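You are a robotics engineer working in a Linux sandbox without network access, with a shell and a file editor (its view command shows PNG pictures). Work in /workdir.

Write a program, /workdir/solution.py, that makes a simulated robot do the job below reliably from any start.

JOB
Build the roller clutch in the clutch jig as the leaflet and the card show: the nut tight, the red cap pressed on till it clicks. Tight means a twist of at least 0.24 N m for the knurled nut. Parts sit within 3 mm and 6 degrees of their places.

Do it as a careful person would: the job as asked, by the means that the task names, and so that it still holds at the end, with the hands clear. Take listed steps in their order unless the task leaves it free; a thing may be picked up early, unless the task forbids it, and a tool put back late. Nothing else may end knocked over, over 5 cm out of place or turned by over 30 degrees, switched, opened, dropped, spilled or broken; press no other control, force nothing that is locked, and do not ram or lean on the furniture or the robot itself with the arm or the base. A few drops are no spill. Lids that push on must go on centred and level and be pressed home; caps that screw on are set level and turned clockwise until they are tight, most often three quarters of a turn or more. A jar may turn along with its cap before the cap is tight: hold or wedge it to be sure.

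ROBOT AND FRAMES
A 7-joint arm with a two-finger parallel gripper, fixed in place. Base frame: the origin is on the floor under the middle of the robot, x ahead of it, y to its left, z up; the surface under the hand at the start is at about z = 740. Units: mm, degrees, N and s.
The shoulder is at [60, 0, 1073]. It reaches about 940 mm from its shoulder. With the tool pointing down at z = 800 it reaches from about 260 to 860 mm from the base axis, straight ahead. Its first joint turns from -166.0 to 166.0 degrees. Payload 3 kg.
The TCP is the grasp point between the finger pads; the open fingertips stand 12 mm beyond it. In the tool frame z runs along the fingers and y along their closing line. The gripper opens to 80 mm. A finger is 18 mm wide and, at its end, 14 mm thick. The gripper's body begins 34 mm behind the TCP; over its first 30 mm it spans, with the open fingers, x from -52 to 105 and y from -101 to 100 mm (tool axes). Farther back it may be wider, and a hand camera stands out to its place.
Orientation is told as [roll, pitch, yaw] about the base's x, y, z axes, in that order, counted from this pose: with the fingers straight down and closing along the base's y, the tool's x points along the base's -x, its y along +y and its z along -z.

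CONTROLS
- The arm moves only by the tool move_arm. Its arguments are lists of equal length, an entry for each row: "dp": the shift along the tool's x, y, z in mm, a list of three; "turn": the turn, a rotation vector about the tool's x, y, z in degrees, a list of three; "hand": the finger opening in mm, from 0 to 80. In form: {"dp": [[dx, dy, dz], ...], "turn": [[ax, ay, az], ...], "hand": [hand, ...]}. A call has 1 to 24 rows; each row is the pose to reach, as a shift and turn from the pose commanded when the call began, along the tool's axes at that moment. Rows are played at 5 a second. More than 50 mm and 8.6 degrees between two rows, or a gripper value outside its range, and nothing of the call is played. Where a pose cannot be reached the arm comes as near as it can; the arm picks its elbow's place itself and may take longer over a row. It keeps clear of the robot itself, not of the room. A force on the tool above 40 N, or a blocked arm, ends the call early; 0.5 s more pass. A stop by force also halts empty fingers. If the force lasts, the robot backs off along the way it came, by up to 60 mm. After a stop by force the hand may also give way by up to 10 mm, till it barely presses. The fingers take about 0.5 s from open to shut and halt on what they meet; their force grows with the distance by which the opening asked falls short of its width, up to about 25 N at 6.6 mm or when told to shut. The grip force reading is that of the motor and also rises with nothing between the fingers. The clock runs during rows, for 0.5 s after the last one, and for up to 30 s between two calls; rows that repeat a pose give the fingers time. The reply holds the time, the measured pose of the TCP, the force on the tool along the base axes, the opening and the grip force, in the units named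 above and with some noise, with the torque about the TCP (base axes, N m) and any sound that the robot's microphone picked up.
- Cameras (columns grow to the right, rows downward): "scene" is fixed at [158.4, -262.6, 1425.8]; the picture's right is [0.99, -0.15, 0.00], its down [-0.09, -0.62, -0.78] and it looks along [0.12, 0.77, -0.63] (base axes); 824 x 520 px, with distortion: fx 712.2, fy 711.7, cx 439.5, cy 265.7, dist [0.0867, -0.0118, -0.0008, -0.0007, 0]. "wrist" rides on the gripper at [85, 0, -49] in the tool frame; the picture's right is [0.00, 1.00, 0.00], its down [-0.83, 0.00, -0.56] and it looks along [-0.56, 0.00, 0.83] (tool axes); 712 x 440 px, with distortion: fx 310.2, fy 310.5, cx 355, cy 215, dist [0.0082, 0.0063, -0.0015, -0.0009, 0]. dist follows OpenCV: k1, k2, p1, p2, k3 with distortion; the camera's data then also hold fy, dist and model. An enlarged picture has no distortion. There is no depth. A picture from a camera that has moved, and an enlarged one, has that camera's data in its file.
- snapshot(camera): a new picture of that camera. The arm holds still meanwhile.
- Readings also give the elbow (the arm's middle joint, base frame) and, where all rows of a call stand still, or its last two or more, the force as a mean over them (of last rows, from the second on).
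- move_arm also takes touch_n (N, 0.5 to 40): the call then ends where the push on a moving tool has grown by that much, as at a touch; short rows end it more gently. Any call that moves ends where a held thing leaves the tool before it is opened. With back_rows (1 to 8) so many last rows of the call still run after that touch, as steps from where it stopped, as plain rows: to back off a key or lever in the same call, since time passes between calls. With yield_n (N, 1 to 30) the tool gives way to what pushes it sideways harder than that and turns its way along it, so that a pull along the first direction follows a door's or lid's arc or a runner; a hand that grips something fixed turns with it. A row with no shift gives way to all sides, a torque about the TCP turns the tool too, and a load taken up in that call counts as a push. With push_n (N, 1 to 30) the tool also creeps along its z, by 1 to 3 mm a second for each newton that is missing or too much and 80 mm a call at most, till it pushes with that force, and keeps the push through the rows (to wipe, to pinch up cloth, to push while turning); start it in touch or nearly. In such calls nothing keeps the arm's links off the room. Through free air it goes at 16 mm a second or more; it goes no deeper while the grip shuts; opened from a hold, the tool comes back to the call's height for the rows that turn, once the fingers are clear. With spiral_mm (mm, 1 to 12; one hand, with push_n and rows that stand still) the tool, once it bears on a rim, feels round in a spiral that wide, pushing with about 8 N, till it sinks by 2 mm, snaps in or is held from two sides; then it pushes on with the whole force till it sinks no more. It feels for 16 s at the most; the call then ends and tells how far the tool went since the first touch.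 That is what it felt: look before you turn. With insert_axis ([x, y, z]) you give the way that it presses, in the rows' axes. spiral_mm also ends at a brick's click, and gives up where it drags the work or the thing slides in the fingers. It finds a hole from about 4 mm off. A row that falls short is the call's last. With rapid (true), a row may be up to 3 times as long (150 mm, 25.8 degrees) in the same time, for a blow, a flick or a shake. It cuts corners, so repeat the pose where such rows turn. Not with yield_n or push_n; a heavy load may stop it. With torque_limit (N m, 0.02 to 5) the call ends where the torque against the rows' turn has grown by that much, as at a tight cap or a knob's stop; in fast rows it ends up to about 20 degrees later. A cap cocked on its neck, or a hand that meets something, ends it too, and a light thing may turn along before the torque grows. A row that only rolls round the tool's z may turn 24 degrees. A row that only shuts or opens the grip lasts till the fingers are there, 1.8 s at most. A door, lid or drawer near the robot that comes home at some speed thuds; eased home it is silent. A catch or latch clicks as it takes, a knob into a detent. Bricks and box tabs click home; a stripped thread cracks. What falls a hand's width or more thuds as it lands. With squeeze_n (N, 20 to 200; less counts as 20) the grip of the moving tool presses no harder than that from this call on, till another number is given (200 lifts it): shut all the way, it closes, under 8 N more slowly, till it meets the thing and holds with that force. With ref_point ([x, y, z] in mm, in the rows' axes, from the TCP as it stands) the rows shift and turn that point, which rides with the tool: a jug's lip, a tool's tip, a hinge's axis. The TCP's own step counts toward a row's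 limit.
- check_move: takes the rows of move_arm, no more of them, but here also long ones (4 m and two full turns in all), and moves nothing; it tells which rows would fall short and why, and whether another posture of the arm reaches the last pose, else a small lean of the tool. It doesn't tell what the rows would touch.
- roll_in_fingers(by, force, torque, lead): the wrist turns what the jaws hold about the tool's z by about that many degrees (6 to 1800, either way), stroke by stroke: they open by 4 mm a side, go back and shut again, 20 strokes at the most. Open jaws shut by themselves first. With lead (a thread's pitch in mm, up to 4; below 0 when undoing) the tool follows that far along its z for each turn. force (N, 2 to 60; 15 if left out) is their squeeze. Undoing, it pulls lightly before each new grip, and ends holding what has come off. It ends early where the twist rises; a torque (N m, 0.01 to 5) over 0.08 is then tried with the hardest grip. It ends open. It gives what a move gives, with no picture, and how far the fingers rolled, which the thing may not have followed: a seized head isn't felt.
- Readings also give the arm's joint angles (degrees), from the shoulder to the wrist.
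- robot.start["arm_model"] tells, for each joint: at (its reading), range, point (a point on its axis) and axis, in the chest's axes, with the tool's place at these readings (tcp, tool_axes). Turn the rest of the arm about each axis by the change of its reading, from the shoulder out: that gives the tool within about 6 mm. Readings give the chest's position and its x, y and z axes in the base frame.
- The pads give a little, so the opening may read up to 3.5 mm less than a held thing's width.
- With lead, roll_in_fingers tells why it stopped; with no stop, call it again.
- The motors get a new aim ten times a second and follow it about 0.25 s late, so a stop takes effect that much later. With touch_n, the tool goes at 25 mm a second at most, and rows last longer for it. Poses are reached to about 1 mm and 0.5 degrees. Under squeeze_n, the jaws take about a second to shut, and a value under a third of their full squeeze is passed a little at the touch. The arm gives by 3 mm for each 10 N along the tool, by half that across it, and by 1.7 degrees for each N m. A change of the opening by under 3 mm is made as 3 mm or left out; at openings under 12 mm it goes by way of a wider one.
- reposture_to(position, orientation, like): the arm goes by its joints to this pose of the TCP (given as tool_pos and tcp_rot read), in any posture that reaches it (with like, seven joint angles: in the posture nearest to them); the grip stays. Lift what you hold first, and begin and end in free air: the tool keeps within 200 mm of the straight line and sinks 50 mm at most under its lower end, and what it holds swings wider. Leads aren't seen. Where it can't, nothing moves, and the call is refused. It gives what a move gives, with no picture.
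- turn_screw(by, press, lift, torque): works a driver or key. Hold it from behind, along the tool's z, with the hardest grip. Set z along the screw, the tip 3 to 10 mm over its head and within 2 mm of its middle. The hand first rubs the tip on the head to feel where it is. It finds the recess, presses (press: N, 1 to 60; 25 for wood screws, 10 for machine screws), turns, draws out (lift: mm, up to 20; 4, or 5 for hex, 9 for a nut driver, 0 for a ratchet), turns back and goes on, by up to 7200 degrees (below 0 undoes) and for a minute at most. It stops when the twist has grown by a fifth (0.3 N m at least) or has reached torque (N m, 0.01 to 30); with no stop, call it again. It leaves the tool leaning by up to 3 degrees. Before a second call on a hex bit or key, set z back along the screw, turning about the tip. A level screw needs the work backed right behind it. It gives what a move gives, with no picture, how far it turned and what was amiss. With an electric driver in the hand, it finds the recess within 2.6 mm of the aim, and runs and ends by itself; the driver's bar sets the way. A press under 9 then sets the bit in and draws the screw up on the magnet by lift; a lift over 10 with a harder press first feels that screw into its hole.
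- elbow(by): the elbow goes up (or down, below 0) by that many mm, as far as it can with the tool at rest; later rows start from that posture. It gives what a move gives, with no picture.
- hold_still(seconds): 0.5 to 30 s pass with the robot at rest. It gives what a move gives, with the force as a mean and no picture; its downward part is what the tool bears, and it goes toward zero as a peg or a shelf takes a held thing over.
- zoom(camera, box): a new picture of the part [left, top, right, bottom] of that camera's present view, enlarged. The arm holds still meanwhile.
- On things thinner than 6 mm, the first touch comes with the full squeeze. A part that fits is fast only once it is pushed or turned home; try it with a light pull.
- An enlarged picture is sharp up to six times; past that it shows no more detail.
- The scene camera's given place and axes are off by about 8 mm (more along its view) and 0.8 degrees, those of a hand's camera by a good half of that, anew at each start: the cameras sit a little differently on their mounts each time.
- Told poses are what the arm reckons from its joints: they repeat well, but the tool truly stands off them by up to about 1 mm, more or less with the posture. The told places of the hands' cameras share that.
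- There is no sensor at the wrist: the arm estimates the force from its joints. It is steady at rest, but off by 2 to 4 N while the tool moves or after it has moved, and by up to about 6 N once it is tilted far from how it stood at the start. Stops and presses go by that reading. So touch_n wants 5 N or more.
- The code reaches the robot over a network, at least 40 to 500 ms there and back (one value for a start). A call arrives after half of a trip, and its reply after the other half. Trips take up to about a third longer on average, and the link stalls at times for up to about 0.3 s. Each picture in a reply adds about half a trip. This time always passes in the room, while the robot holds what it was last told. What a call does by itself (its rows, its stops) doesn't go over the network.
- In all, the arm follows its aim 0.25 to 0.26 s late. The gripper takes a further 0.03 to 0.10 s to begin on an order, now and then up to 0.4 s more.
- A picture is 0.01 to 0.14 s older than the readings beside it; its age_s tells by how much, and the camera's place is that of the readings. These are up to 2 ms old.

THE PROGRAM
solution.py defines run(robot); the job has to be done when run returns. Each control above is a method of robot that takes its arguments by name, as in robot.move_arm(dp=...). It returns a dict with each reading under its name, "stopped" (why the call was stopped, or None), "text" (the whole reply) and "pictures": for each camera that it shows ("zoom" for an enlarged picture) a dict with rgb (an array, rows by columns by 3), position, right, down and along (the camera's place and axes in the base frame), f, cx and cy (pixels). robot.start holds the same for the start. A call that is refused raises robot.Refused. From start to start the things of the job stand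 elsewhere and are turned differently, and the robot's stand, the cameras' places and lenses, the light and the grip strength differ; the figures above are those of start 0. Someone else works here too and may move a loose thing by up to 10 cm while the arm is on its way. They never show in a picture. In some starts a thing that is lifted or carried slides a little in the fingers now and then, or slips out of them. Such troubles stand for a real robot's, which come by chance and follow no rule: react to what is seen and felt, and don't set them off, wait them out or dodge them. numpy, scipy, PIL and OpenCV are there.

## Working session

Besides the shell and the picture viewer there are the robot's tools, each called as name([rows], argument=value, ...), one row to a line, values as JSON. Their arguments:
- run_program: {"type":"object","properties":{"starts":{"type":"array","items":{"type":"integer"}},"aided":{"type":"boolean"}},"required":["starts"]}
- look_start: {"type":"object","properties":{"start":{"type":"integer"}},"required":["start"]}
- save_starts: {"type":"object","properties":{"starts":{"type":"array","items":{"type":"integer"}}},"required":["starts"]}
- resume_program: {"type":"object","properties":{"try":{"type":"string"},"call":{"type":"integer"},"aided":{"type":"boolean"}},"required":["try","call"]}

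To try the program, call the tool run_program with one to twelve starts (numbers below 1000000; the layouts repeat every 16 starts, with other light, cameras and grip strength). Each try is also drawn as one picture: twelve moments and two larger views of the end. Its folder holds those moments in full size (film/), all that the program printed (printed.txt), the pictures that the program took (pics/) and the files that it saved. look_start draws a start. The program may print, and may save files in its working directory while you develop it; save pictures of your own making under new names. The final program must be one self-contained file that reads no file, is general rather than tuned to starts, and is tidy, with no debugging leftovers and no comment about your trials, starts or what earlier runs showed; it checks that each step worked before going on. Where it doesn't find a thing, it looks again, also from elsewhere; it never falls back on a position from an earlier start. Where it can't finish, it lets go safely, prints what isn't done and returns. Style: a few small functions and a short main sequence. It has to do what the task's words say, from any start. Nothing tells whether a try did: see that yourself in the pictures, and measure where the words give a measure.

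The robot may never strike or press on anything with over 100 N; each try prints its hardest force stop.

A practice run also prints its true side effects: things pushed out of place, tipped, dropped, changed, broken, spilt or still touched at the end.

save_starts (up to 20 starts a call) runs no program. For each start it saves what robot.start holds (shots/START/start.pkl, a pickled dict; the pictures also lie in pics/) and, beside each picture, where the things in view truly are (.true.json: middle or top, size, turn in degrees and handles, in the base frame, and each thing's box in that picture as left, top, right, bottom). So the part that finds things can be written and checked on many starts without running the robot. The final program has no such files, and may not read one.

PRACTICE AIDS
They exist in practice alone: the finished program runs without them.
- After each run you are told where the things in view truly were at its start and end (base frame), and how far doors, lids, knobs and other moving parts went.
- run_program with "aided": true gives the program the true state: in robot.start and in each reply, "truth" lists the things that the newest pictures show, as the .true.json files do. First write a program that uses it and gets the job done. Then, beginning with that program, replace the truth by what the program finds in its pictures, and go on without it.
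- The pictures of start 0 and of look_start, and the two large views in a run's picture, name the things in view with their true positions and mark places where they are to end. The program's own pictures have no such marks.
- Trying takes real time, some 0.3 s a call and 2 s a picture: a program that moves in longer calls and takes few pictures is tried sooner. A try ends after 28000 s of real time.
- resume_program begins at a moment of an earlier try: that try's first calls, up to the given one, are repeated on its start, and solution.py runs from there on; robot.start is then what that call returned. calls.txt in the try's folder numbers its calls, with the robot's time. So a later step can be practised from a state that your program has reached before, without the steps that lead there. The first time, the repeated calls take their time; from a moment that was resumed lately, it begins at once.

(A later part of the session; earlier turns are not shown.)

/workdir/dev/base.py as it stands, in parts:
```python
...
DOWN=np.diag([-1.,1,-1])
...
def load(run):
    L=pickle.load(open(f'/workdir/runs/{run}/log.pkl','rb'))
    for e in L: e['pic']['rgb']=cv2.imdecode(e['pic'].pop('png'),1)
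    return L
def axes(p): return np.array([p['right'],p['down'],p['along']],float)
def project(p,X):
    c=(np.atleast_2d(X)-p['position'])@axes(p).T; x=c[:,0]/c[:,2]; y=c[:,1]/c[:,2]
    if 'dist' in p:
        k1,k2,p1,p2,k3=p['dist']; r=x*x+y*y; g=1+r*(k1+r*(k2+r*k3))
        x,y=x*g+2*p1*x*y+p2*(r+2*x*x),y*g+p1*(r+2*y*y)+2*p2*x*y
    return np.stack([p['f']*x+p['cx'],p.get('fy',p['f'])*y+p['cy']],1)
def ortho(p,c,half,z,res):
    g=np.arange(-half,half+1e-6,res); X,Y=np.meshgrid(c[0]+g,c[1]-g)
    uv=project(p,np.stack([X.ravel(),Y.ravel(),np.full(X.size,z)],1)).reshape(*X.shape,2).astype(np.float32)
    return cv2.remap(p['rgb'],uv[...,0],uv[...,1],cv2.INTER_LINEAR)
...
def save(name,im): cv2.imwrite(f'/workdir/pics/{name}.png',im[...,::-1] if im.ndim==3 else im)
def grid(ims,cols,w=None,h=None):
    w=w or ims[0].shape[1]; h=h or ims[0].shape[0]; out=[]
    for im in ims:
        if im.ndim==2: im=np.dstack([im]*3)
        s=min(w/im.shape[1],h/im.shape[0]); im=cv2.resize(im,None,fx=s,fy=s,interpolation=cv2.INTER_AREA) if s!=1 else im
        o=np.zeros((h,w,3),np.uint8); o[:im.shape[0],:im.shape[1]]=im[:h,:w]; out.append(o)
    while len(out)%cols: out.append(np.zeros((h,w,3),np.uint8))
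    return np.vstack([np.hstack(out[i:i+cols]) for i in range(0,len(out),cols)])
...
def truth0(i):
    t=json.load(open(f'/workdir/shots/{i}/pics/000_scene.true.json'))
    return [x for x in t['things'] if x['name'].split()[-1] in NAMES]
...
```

View /workdir/pics/o.png

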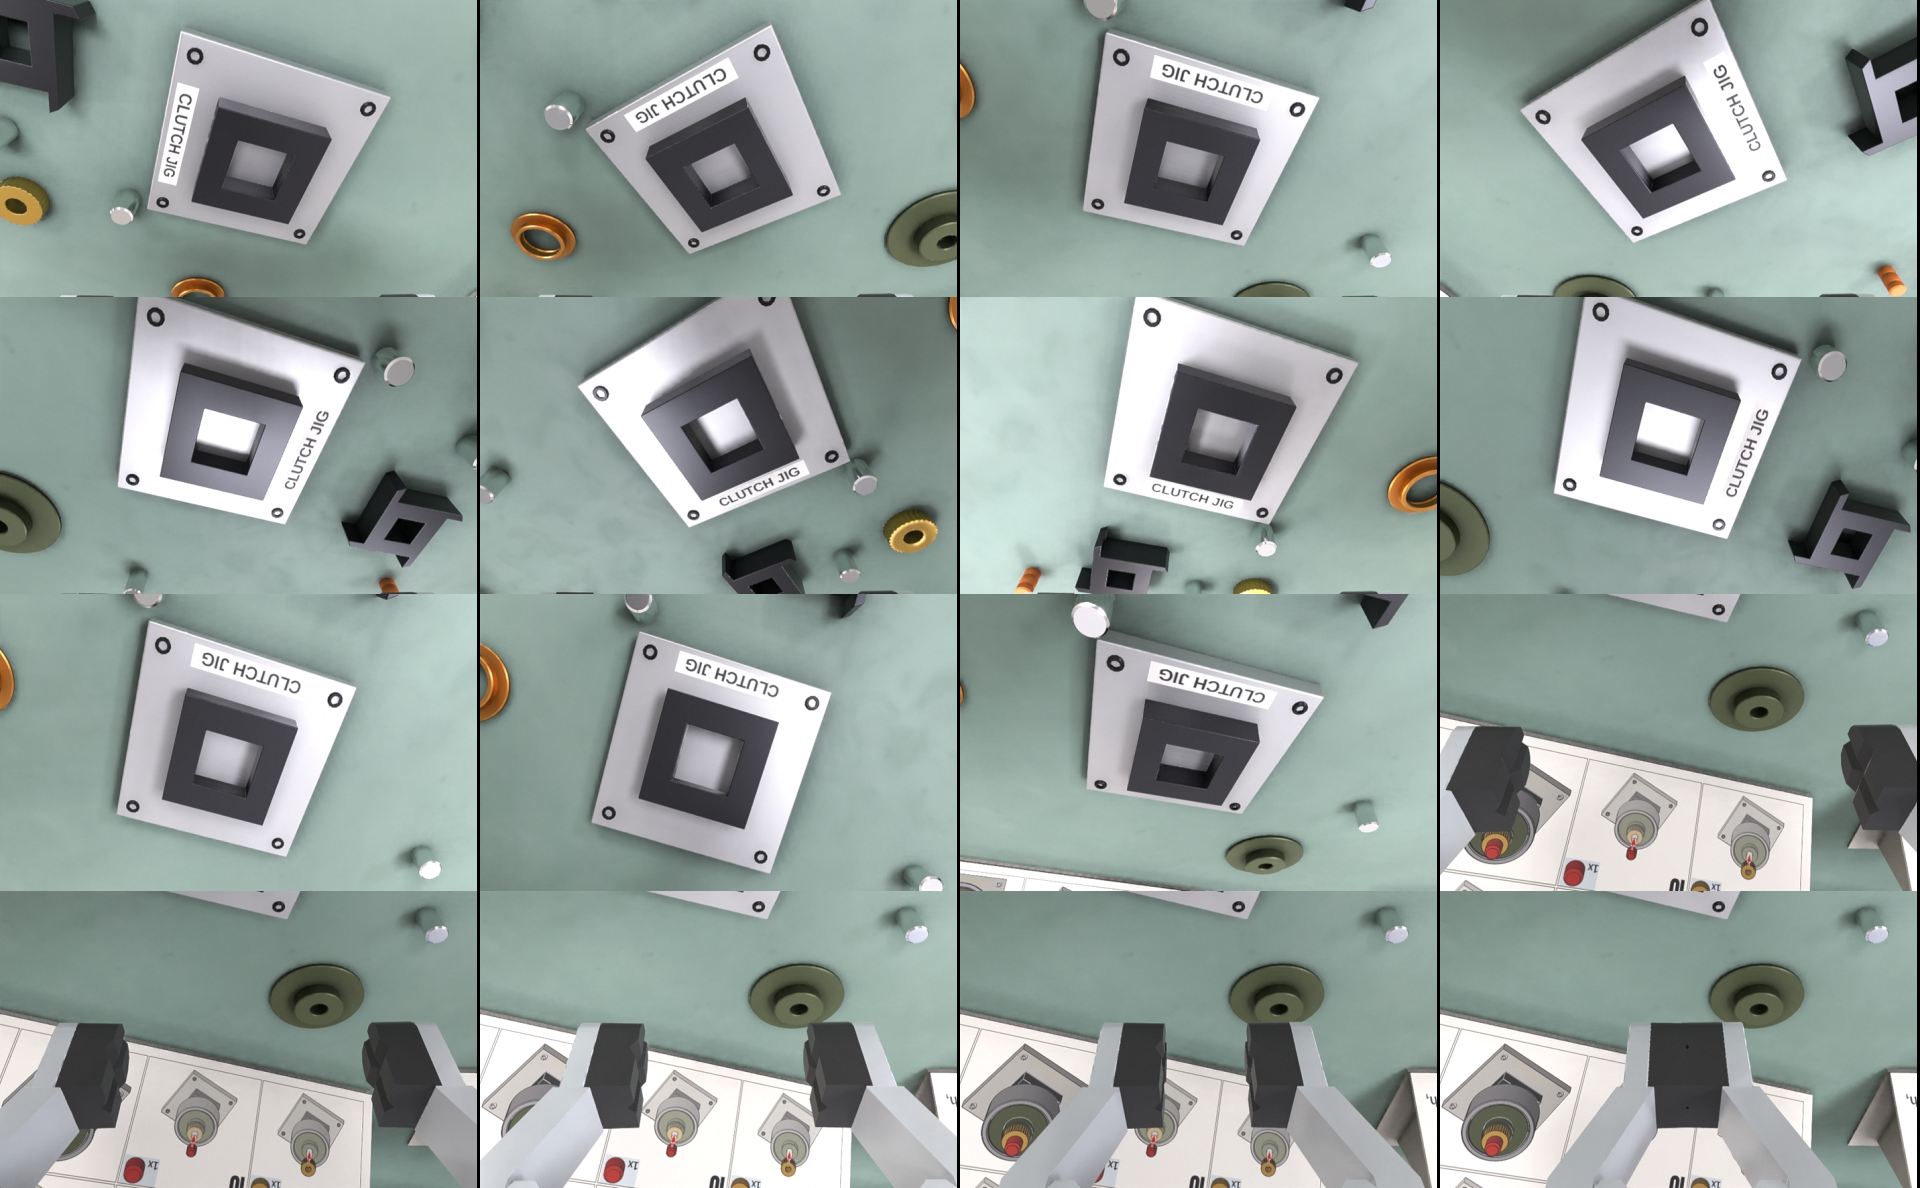

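View /workdir/pics/o2.png

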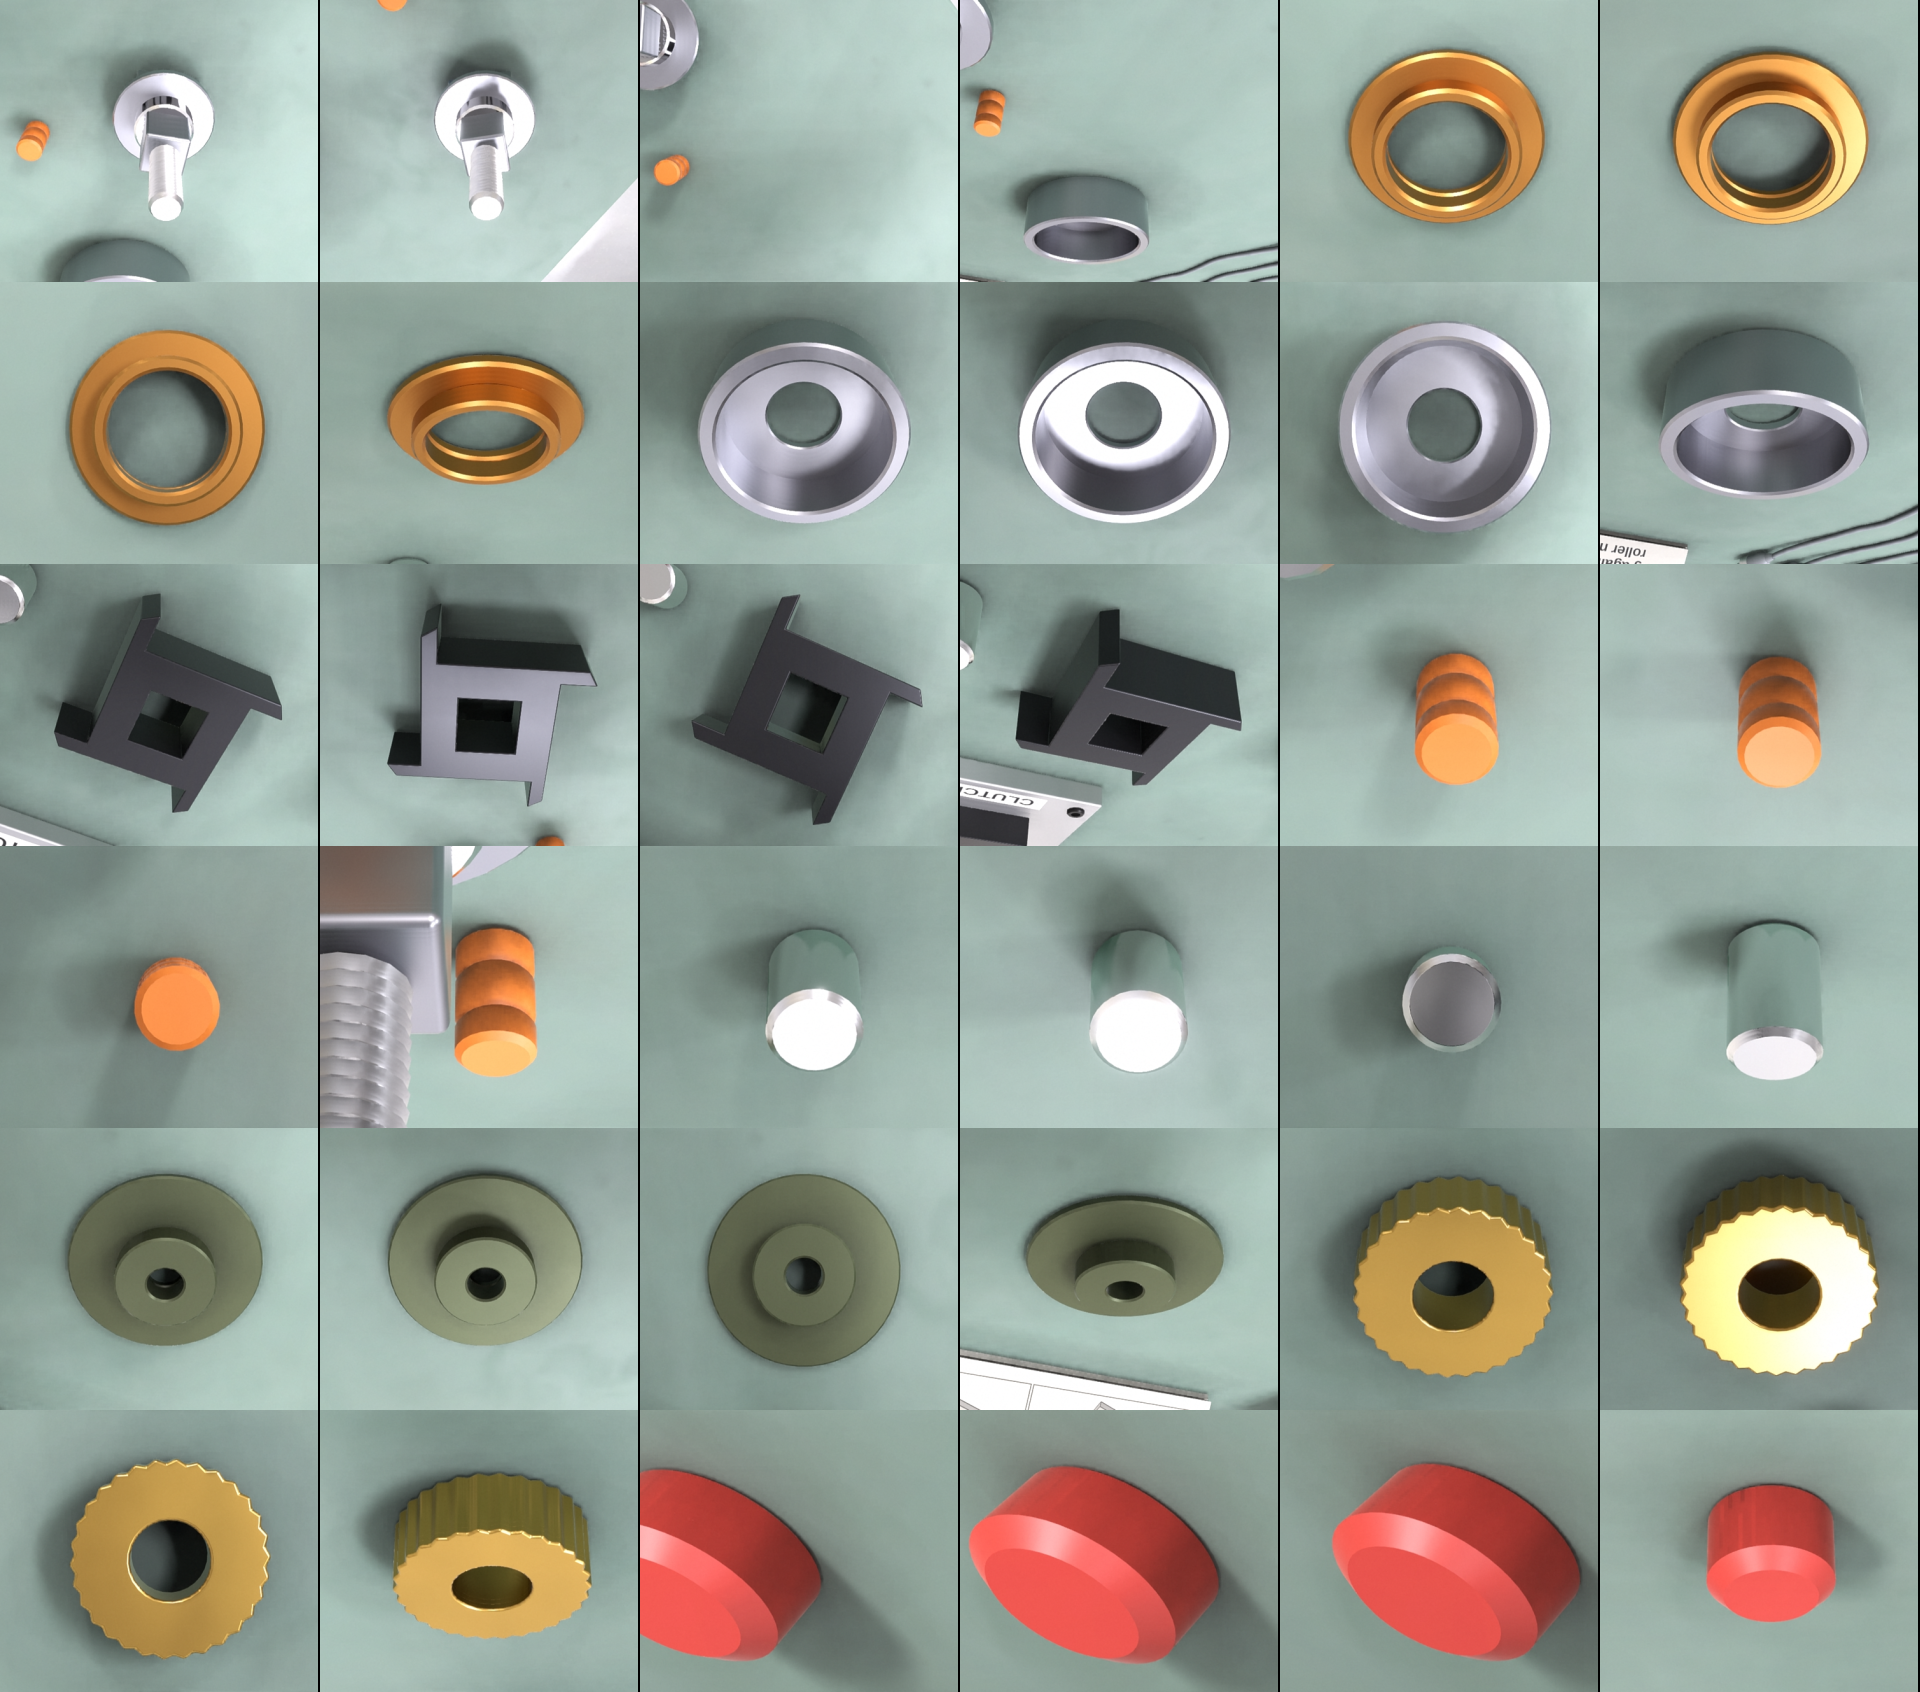

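```bash
cd /workdir; cat > dev/fit.py <<'E'
from base import *
from scipy import ndimage as ndi
def corrected(p,cal):
    A=axes(p); q=dict(p); q['position']=p['position']+cal[:3]@A
    q['right'],q['down'],q['along']=Rot.from_rotvec(cal[3:6],degrees=True).as_matrix().T@A
    if len(cal)>6:
        q['f']=p['f']*(1+cal[6]/100)
        if 'fy' in p: q['fy']=p['fy']*(1+cal[6]/100)
    return q
def circle(r,z,n=72,c=(0,0)):
    a=np.arange(n)*2*np.pi/n; 
    return np.stack([c[0]+r*np.cos(a),c[1]+r*np.sin(a),np.full(n,z),-np.sin(a),np.cos(a),0*a],1)
def line(a,b,n=12,m=.08):
    a,b=np.array(a,float),np.array(b,float); t=np.linspace(m,1-m,n)[:,None]; d=(b-a)/np.linalg.norm(b-a)
    return np.hstack([a+t*(b-a),np.tile(d,(n,1))])
def poly(P,z,n=12): return np.vstack([line([*P[i-1],z],[*P[i],z],n) for i in range(len(P))])
def square(w,z,n=12): h=w/2; return poly([(h,h),(-h,h),(-h,-h),(h,-h)],z,n)
def place(E,x,y,z,yaw):
    R=Rot.from_euler('z',yaw,degrees=True).as_matrix(); return np.hstack([E[:,:3]@R.T+[x,y,z],E[:,3:]@R.T])
def drawn(p,E):
    uv=project(p,E[:,:3]); t=project(p,E[:,:3]+.1*E[:,3:])-uv; t/=np.linalg.norm(t,axis=1)[:,None]+1e-12
    return uv,np.stack([t[:,1],-t[:,0]],1)
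def smooth(p):
    if 'sm' not in p: p['sm']=cv2.GaussianBlur(p['rgb'].astype(np.float32),(0,0),1.)
    return p['sm']
def profiles(p,uv,n,reach,step=.5):
    k=np.arange(-reach,reach+1e-6,step); kk=np.append(k-step/2,k[-1]+step/2)
    S=(uv[:,None]+n[:,None]*kk[None,:,None]).astype(np.float32)
    v=cv2.remap(smooth(p),S[...,0],S[...,1],cv2.INTER_CUBIC,borderMode=cv2.BORDER_REPLICATE)
    return k,np.linalg.norm(np.diff(v,axis=1),axis=2)/step
def nearest_edge(p,uv,n,reach):
    k,g=profiles(p,uv,n,reach+1); H,W=p['rgb'].shape[:2]
    pk=(g[:,1:-1]>=g[:,:-2])&(g[:,1:-1]>g[:,2:])&(g[:,1:-1]>2.0)
    sc=np.where(pk,np.sqrt(g[:,1:-1])*np.exp(-.5*(k[1:-1]/(.6*reach))**2),0); j=sc.argmax(1)+1; i=np.arange(len(j))
    a,b,c=g[i,j-1],g[i,j],g[i,j+1]; d=k[j]+.25*(a-c)/np.minimum(a-2*b+c,-1e-6)
    ok=(sc.max(1)>0)&(uv>2).all(1)&(uv<[W-3,H-3]).all(1)
    return np.where(ok,d,0),ok
def refine(model,x,reaches,prior=None,verbose=False):
    """model(x)-> list of (pic, edges)"""
    x=np.array(x,float); x0=x.copy()
    for reach in reaches:
        V=model(x); D=[drawn(p,E) for p,E in V]; M=[nearest_edge(p,*d,reach) for (p,E),d in zip(V,D)]
        uv=np.vstack([d[0] for d in D]); n=np.vstack([d[1] for d in D]); d=np.concatenate([m[0] for m in M]); ok=np.concatenate([m[1] for m in M])
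        J=[]
        for j in range(len(x)):
            y=x.copy(); y[j]+=.01
            J.append(((np.vstack([project(p,E[:,:3]) for p,E in model(y)])-uv)*n).sum(1)/.01)
        J=np.array(J).T; dx=np.zeros(len(x)); W=np.diag(np.full(len(x),1e-3) if prior is None else prior)
        for it in range(8):
            w=ok/(1+((d-J@dx)/max(.5,reach/4))**2)**2 if it else ok*1.
            dx=np.linalg.solve((J.T*w)@J+W,(J.T*w)@d+W@(x0-x))
        x+=dx; r=d-J@dx
        if verbose: print(reach,ok.mean().round(2),np.median(abs(r[ok])).round(2))
    return x,r,ok
def overlay(p,E,s=1):
    im=cv2.resize(p['rgb'],None,fx=s,fy=s,interpolation=cv2.INTER_CUBIC)
    for u in (project(p,E[:,:3])+.5)*s-.5:
        if np.abs(u).max()<1e4: cv2.circle(im,(int(round(u[0]*8)),int(round(u[1]*8))),8,(255,0,255),-1,cv2.LINE_AA,3)
    return im
E
cat > dev/t1.py <<'E'
from fit import *
np.set_printoptions(precision=2,suppress=True,linewidth=200)
L=load('007_start8'); P=[e['pic'] for e in L if e['tag']=='jig']
for p in P: smooth(p)
ims=[ortho(P[i],(492,130),80,z,.4) for i,z in ((2,748),(6,748),(9,748),(2,762),(6,762),(9,762))]
save('o',grid(ims,3))
for e in L:
    if e['tag']=='cap': print(e['pos'],e['joints'],Rot.from_matrix(e['rot']@DOWN).as_euler('xyz',degrees=True))
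E
cd dev; python3 t1.py
```

```text
[328.3   8.4 863.2] [163.3, 15.6, -136.3, 173.7, 116.6, 3.1, -90.8] [  0.8 -20.5   2.2]
[328.8  -3.4 858.9] [163.6, 14.0, -140.6, 173.8, 112.1, 3.3, -93.5] [  0.1 -19.1   5.5]
[331.2  -8.8 856.5] [163.6, 12.8, -142.4, 173.6, 108.2, 3.1, -90.6] [  0.5 -18.1   4.3]
[ 282.  -121.3  838.4] [113.4, 12.2, -127.0, 170.1, 158.4, 7.6, -141.9] [ -0.2 -25.1 -28.3]
```

View /workdir/pics/o.png

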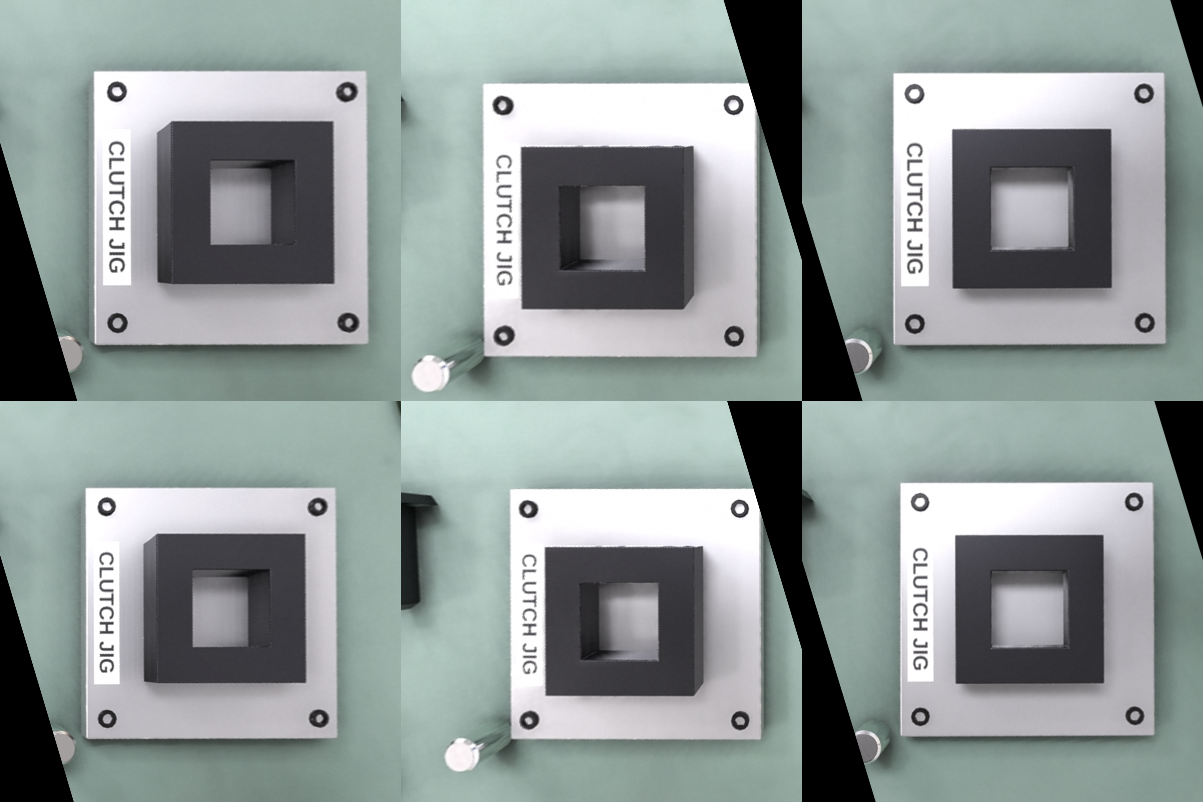

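```bash
cd /workdir/dev; cat > t1.py <<'E'
from fit import *
np.set_printoptions(precision=2,suppress=True,linewidth=200)
L=load('007_start8'); P=[e['pic'] for e in L if e['tag']=='jig']
for e in L[::2]: print(e['tag'][:5],np.round(e['joints']).astype(int),end='; ') if e['tag'][:3] not in('jig','fin') else 0
print()
for p in P: smooth(p)
def jig(d): return np.vstack([square(d[0],d[1],24),square(d[2],d[3],16),square(d[4],d[3],10)]+[circle(d[6],d[7],12,(sx*d[5],sy*d[5])) for sx in(-1,1) for sy in (-1,1)])
d0=[110,8,60,22,31,47,4,9]
# coarse per picture
C=[]
for p in P:
    best=None
    for dx in range(-8,9,4):
        for dy in range(-8,9,4):
            x,r,ok=refine(lambda x:[(p,place(jig(d0)[:160],x[0],x[1],740+x[2],x[3]))],[503+dx,127+dy,0,0],[12,8,4])
            s=(ok&(abs(r)<1.5)).mean()
            if best is None or s>best[0]: best=(s,x)
    print(best); C.append(best[1])
from scipy.optimize import least_squares
def res(x): return np.concatenate([(project(corrected(p,x[4:10]),place(jig(d0),x[0],x[1],740+x[2],x[3])[:,:3])-project(p,place(jig(d0),c[0],c[1],740+c[2],c[3])[:,:3])).ravel() for p,c in zip(P,C)])
x=least_squares(res,[503,127,0,0,0,0,0,0,0,0],loss='soft_l1').x; print(x)
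def model(x):
    E=place(jig([x[11],8,*x[12:]]),x[0],x[1],740+x[2],x[3]); return [(corrected(p,x[4:11]),E) for p in P]
x,r,ok=refine(model,[*x,0,110,60,22,31,47,4,9],[6,4,3,3,2,2],verbose=True); print(x)
for p,E in model(x):
    y,r,ok=refine(lambda y:[(p,place(jig([x[11],8,*x[12:]]),y[0],y[1],740+y[2],y[3]))],x[:4],[3,2,2]); print(y-x[:4],np.median(abs(r[ok])).round(2))
np.save('cal7.npy',x[4:11])
save('o',grid([overlay(*v) for v in model(x)][::3],2))
E
python3 t1.py
```

```text
shaft [-14   6  62 149 -11  29   8]; shaft [-29  13  75 148 -25  31 -52]; shaft [  5  28  46 120 -20  67  15]; shaft [  5   2  45 169   5 -16  -4]; bush [ 51  14 -49 148  25  25 -18]; bush [ 38  11 -37 148  16  24 -82]; bush [ 42  33 -45 120  25  64 -18]; bush [ 87  32 -71 154 118  22 -88]; drum [105  45 -61 118  53  50 -34]; drum [ 97  37 -52 119  42  44 -97]; drum [ 86  60 -55  84  42  87 -23]; drum [109  35 -53 134  95  18 -70]; star [129  25 -91 161  53  31 -37]; star [ 135   12 -100  163   34   23  -94]; star [ 98  37 -70 137  38  64 -29]; star [ 136   18  -89  164  137   12 -111]; sprin [118  37 -72 140  58  43 -39]; sprin [ 111   26  -64  142   45   35 -101]; sprin [100  52 -64 114  44  77 -30]; sprin [127  32 -69 151 113  20 -84]; rolle [ 93  44 -64 124  56  50 -36]; rolle [  85   35  -55  125   45   42 -100]; rolle [ 74  58 -58  92  43  84 -26]; rolle [ 99  36 -58 138 102  21 -75]; cover [ 76  52 -60 109  56  55 -33]; cover [ 70  44 -51 110  46  49 -99]; cover [ 55  67 -54  70  44  92 -21]; cover [ 82  42 -53 127  94  23 -67]; nut [122  29 -96 167  63  33 -42]; nut [ 129   18 -106  168   47   24 -102]; nut [ 90  39 -75 144  42  63 -32]; nut [ 139    9 -118  166  158    7 -145]; cap [ 163   16 -136  174  117    3  -91]; cap [ 164   14 -141  174  112    3  -94]; cap [ 164   13 -142  174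  108    3  -91]; cap [ 113   12 -127  170  158    8 -142]; 
(np.float64(1.0), array([504.55, 122.03,  -1.  ,   0.08]))
(np.float64(0.99375), array([505.53, 124.68,  -0.86,   0.03]))
(np.float64(1.0), array([504.72, 127.25,  -1.  ,   0.13]))
(np.float64(1.0), array([501.93, 128.61,  -0.97,   0.17]))
(np.float64(0.99375), array([499.19, 128.17,  -1.65,   0.06]))
(np.float64(0.93125), array([497.88, 124.47,  -1.07,   0.17]))
(np.float64(0.99375), array([498.91, 121.88,  -1.06,   0.1 ]))
(np.float64(0.98125), array([499.41, 127.47,  -2.56,   0.14]))
(np.float64(1.0), array([504.3 , 126.66,  -1.56,   0.09]))
(np.float64(1.0), array([502.92, 126.73,  -2.41,   0.15]))
(np.float64(1.0), array([505.48, 127.33,   0.27,   0.06]))
[501.81 124.63   2.16   0.09  -2.44  -2.13  -4.67  -0.32   0.2    0.1 ]
6 0.99 0.33
4 0.99 0.32
3 0.99 0.32
3 0.99 0.33
2 0.99 0.33
2 0.99 0.33
[501.73 124.61   2.06  -0.24  -2.08  -2.26  -3.38  -0.29   0.05   0.38   0.11 109.2   59.68  22.1   30.89  45.82   3.94   9.2 ]
[ 0.01  0.25  0.06 -0.04] 0.22
[-0.22  0.12  0.09 -0.01] 0.24
[ 0.05 -0.04  0.14  0.01] 0.22
[-0.01  0.08  0.03  0.01] 0.27
[ 0.1   0.14 -0.17 -0.04] 0.28
[ 0.1  -0.2   0.02 -0.  ] 0.23
[-0.07 -0.    0.01 -0.01] 0.19
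[-0.13 -0.07 -0.3  -0.  ] 0.31
[ 0.01 -0.11  0.12  0.01] 0.18
[ 0.03  0.01 -0.18  0.06] 0.22
[-0.16 -0.08  0.22  0.01] 0.3
```

View /workdir/pics/o.png

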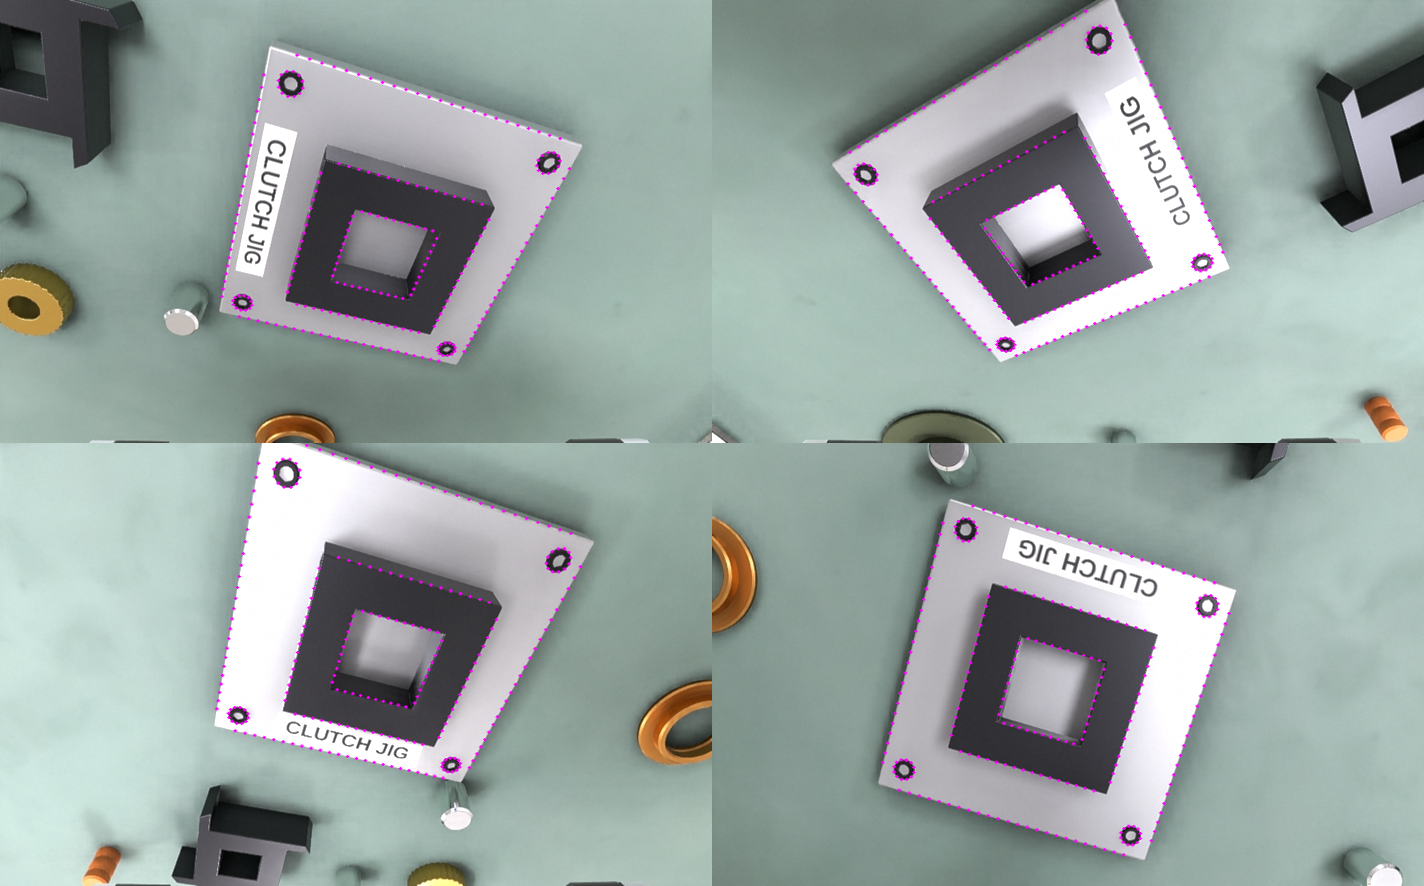

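```bash
cd /workdir/dev; cat > t2.py <<'E'
from fit import *
np.set_printoptions(precision=2,suppress=True,linewidth=200)
L=load('007_start8'); cal=np.load('cal7.npy'); T={}
for t in truth0(8): T.setdefault(t['name'].split()[-1],t)
def rings(d): return np.vstack([circle(d[i],d[i+1],72) for i in range(0,len(d),2)])
def star(d):
    b,t,o,i,h=d[:5]; E=[]
    for k in range(4): E.append(place(np.vstack([line((b,-o,19),(b,b-t,19),20),line((b,b-t,19),(i,b-t,19),6),line((i,b-t,19),(o,b,19),4)]),0,0,0,90*k))
    return np.vstack(E+[square(h,19,10)])
ims=[]
for n,views,f,d0,fix in (('bush',[0,1,2,3],rings,[21.3,3,16.3,9,15,9,17,8.3],[3]),('drum',[0,1,2,3],rings,[42,30,37,30,43,29,36,29],[1]),('cover',[0,1,2,3],rings,[35.5,2,17,13,6.7,13],[3]),('nut',[0,1,2,3],rings,[6.5,11,15.5,11],[1]),('roller',[0,1,2,3],rings,[6,20,7,19],[1]),('spring',[0,1,2,3],rings,[5,20,6,19],[1]),('cap',[0,1,2,3],rings,[7,13.5,9.5,11],[1])):
    P=[corrected(e['pic'],cal) for e in L if e['tag']==n]; P=[P[i] for i in views]; c=T[n]['centre']; C=[]
    for p in P:
        smooth(p); best=None; s=p['f']/150
        for dx in (-2,0,2):
            for dy in (-2,0,2):
                x,r,ok=refine(lambda x:[(p,place(f(d0),x[0],x[1],740.5,0))],[c[0]+dx,c[1]+dy],[1.5*s,s,.5*s])
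                sc=(ok&(abs(r)<2)).mean()
                if best is None or sc>best[0]: best=(sc,x)
        C+=list(best[1])
    m=2*len(P)
    model=lambda x:[(p,place(f(x[m+1:]),x[2*i],x[2*i+1],x[m],0)) for i,p in enumerate(P)]
    pr=np.full(m+1+len(d0),.01); pr[:m]=300; pr[[m+1+i for i in fix]]=1e7
    x,r,ok=refine(model,[*C,740.5,*d0],[.6*s,.4*s,.3*s,.3*s,2,2],prior=pr); print(n,c,x[:m],x[m],x[m+1:],np.median(abs(r[ok])).round(2),ok.mean().round(2))
    ims+=[overlay(*model(x)[i])[:,106:606] for i in (0,3)]
save('o',grid(ims[:12],4))
P=[corrected(e['pic'],cal) for e in L if e['tag']=='star']
S=[corrected(e['pic'],cal) for e in L if e['tag']=='shaft']
save('o2',grid([ortho(P[2],(376,156),40,759.5,.1),cv2.resize(S[0]['rgb'][90:360,230:500],None,fx=3,fy=3,interpolation=cv2.INTER_CUBIC)],2))
E
python3 t2.py
```

```text
bush [500.0, -16.0, 744.0] [498.25 -16.26 499.35 -17.45 499.96 -17.66 497.66 -16.33] 740.5160629233761 [21.66  3.37 16.33  9.   14.81  9.01 16.98  8.08] 0.63 0.82
drum [454.0, 420.0, 755.0] [454.41 420.34 454.13 420.23 454.3  420.51 454.57 420.34] 740.5087939815762 [41.91 30.   37.05 30.02 42.92 28.94 35.88 28.72] 0.28 0.99
cover [628.0, 231.0, 746.0] [627.99 231.11 627.99 230.77 628.13 230.86 628.59 231.56] 740.7604056154661 [35.25  2.94 17.21 13.    6.42 12.19] 0.33 0.97
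nut [369.0, 50.0, 745.0] [367.96  49.77 367.66  49.11 368.4   49.71 366.57  49.41] 740.3387833152024 [ 6.45 11.   15.29 11.12] 0.41 0.99
roller [535.0, 269.0, 750.0] [534.89 268.82 534.38 268.79 534.83 268.54 534.97 268.91] 740.5028800314839 [ 6.01 20.    7.   18.97] 0.29 0.93
spring [407.0, 305.0, 750.0] [406.67 305.37 406.32 305.03 406.89 305.48 406.55 305.14] 740.4823305081138 [ 4.97 20.    5.99 18.99] 0.26 0.98
cap [319.0, -141.0, 747.0] [ 317.31 -140.08  317.36 -140.1   317.27 -139.82  317.22 -140.57] 740.4828574783608 [ 6.95 13.5   9.45 10.99] 0.24 0.91
```

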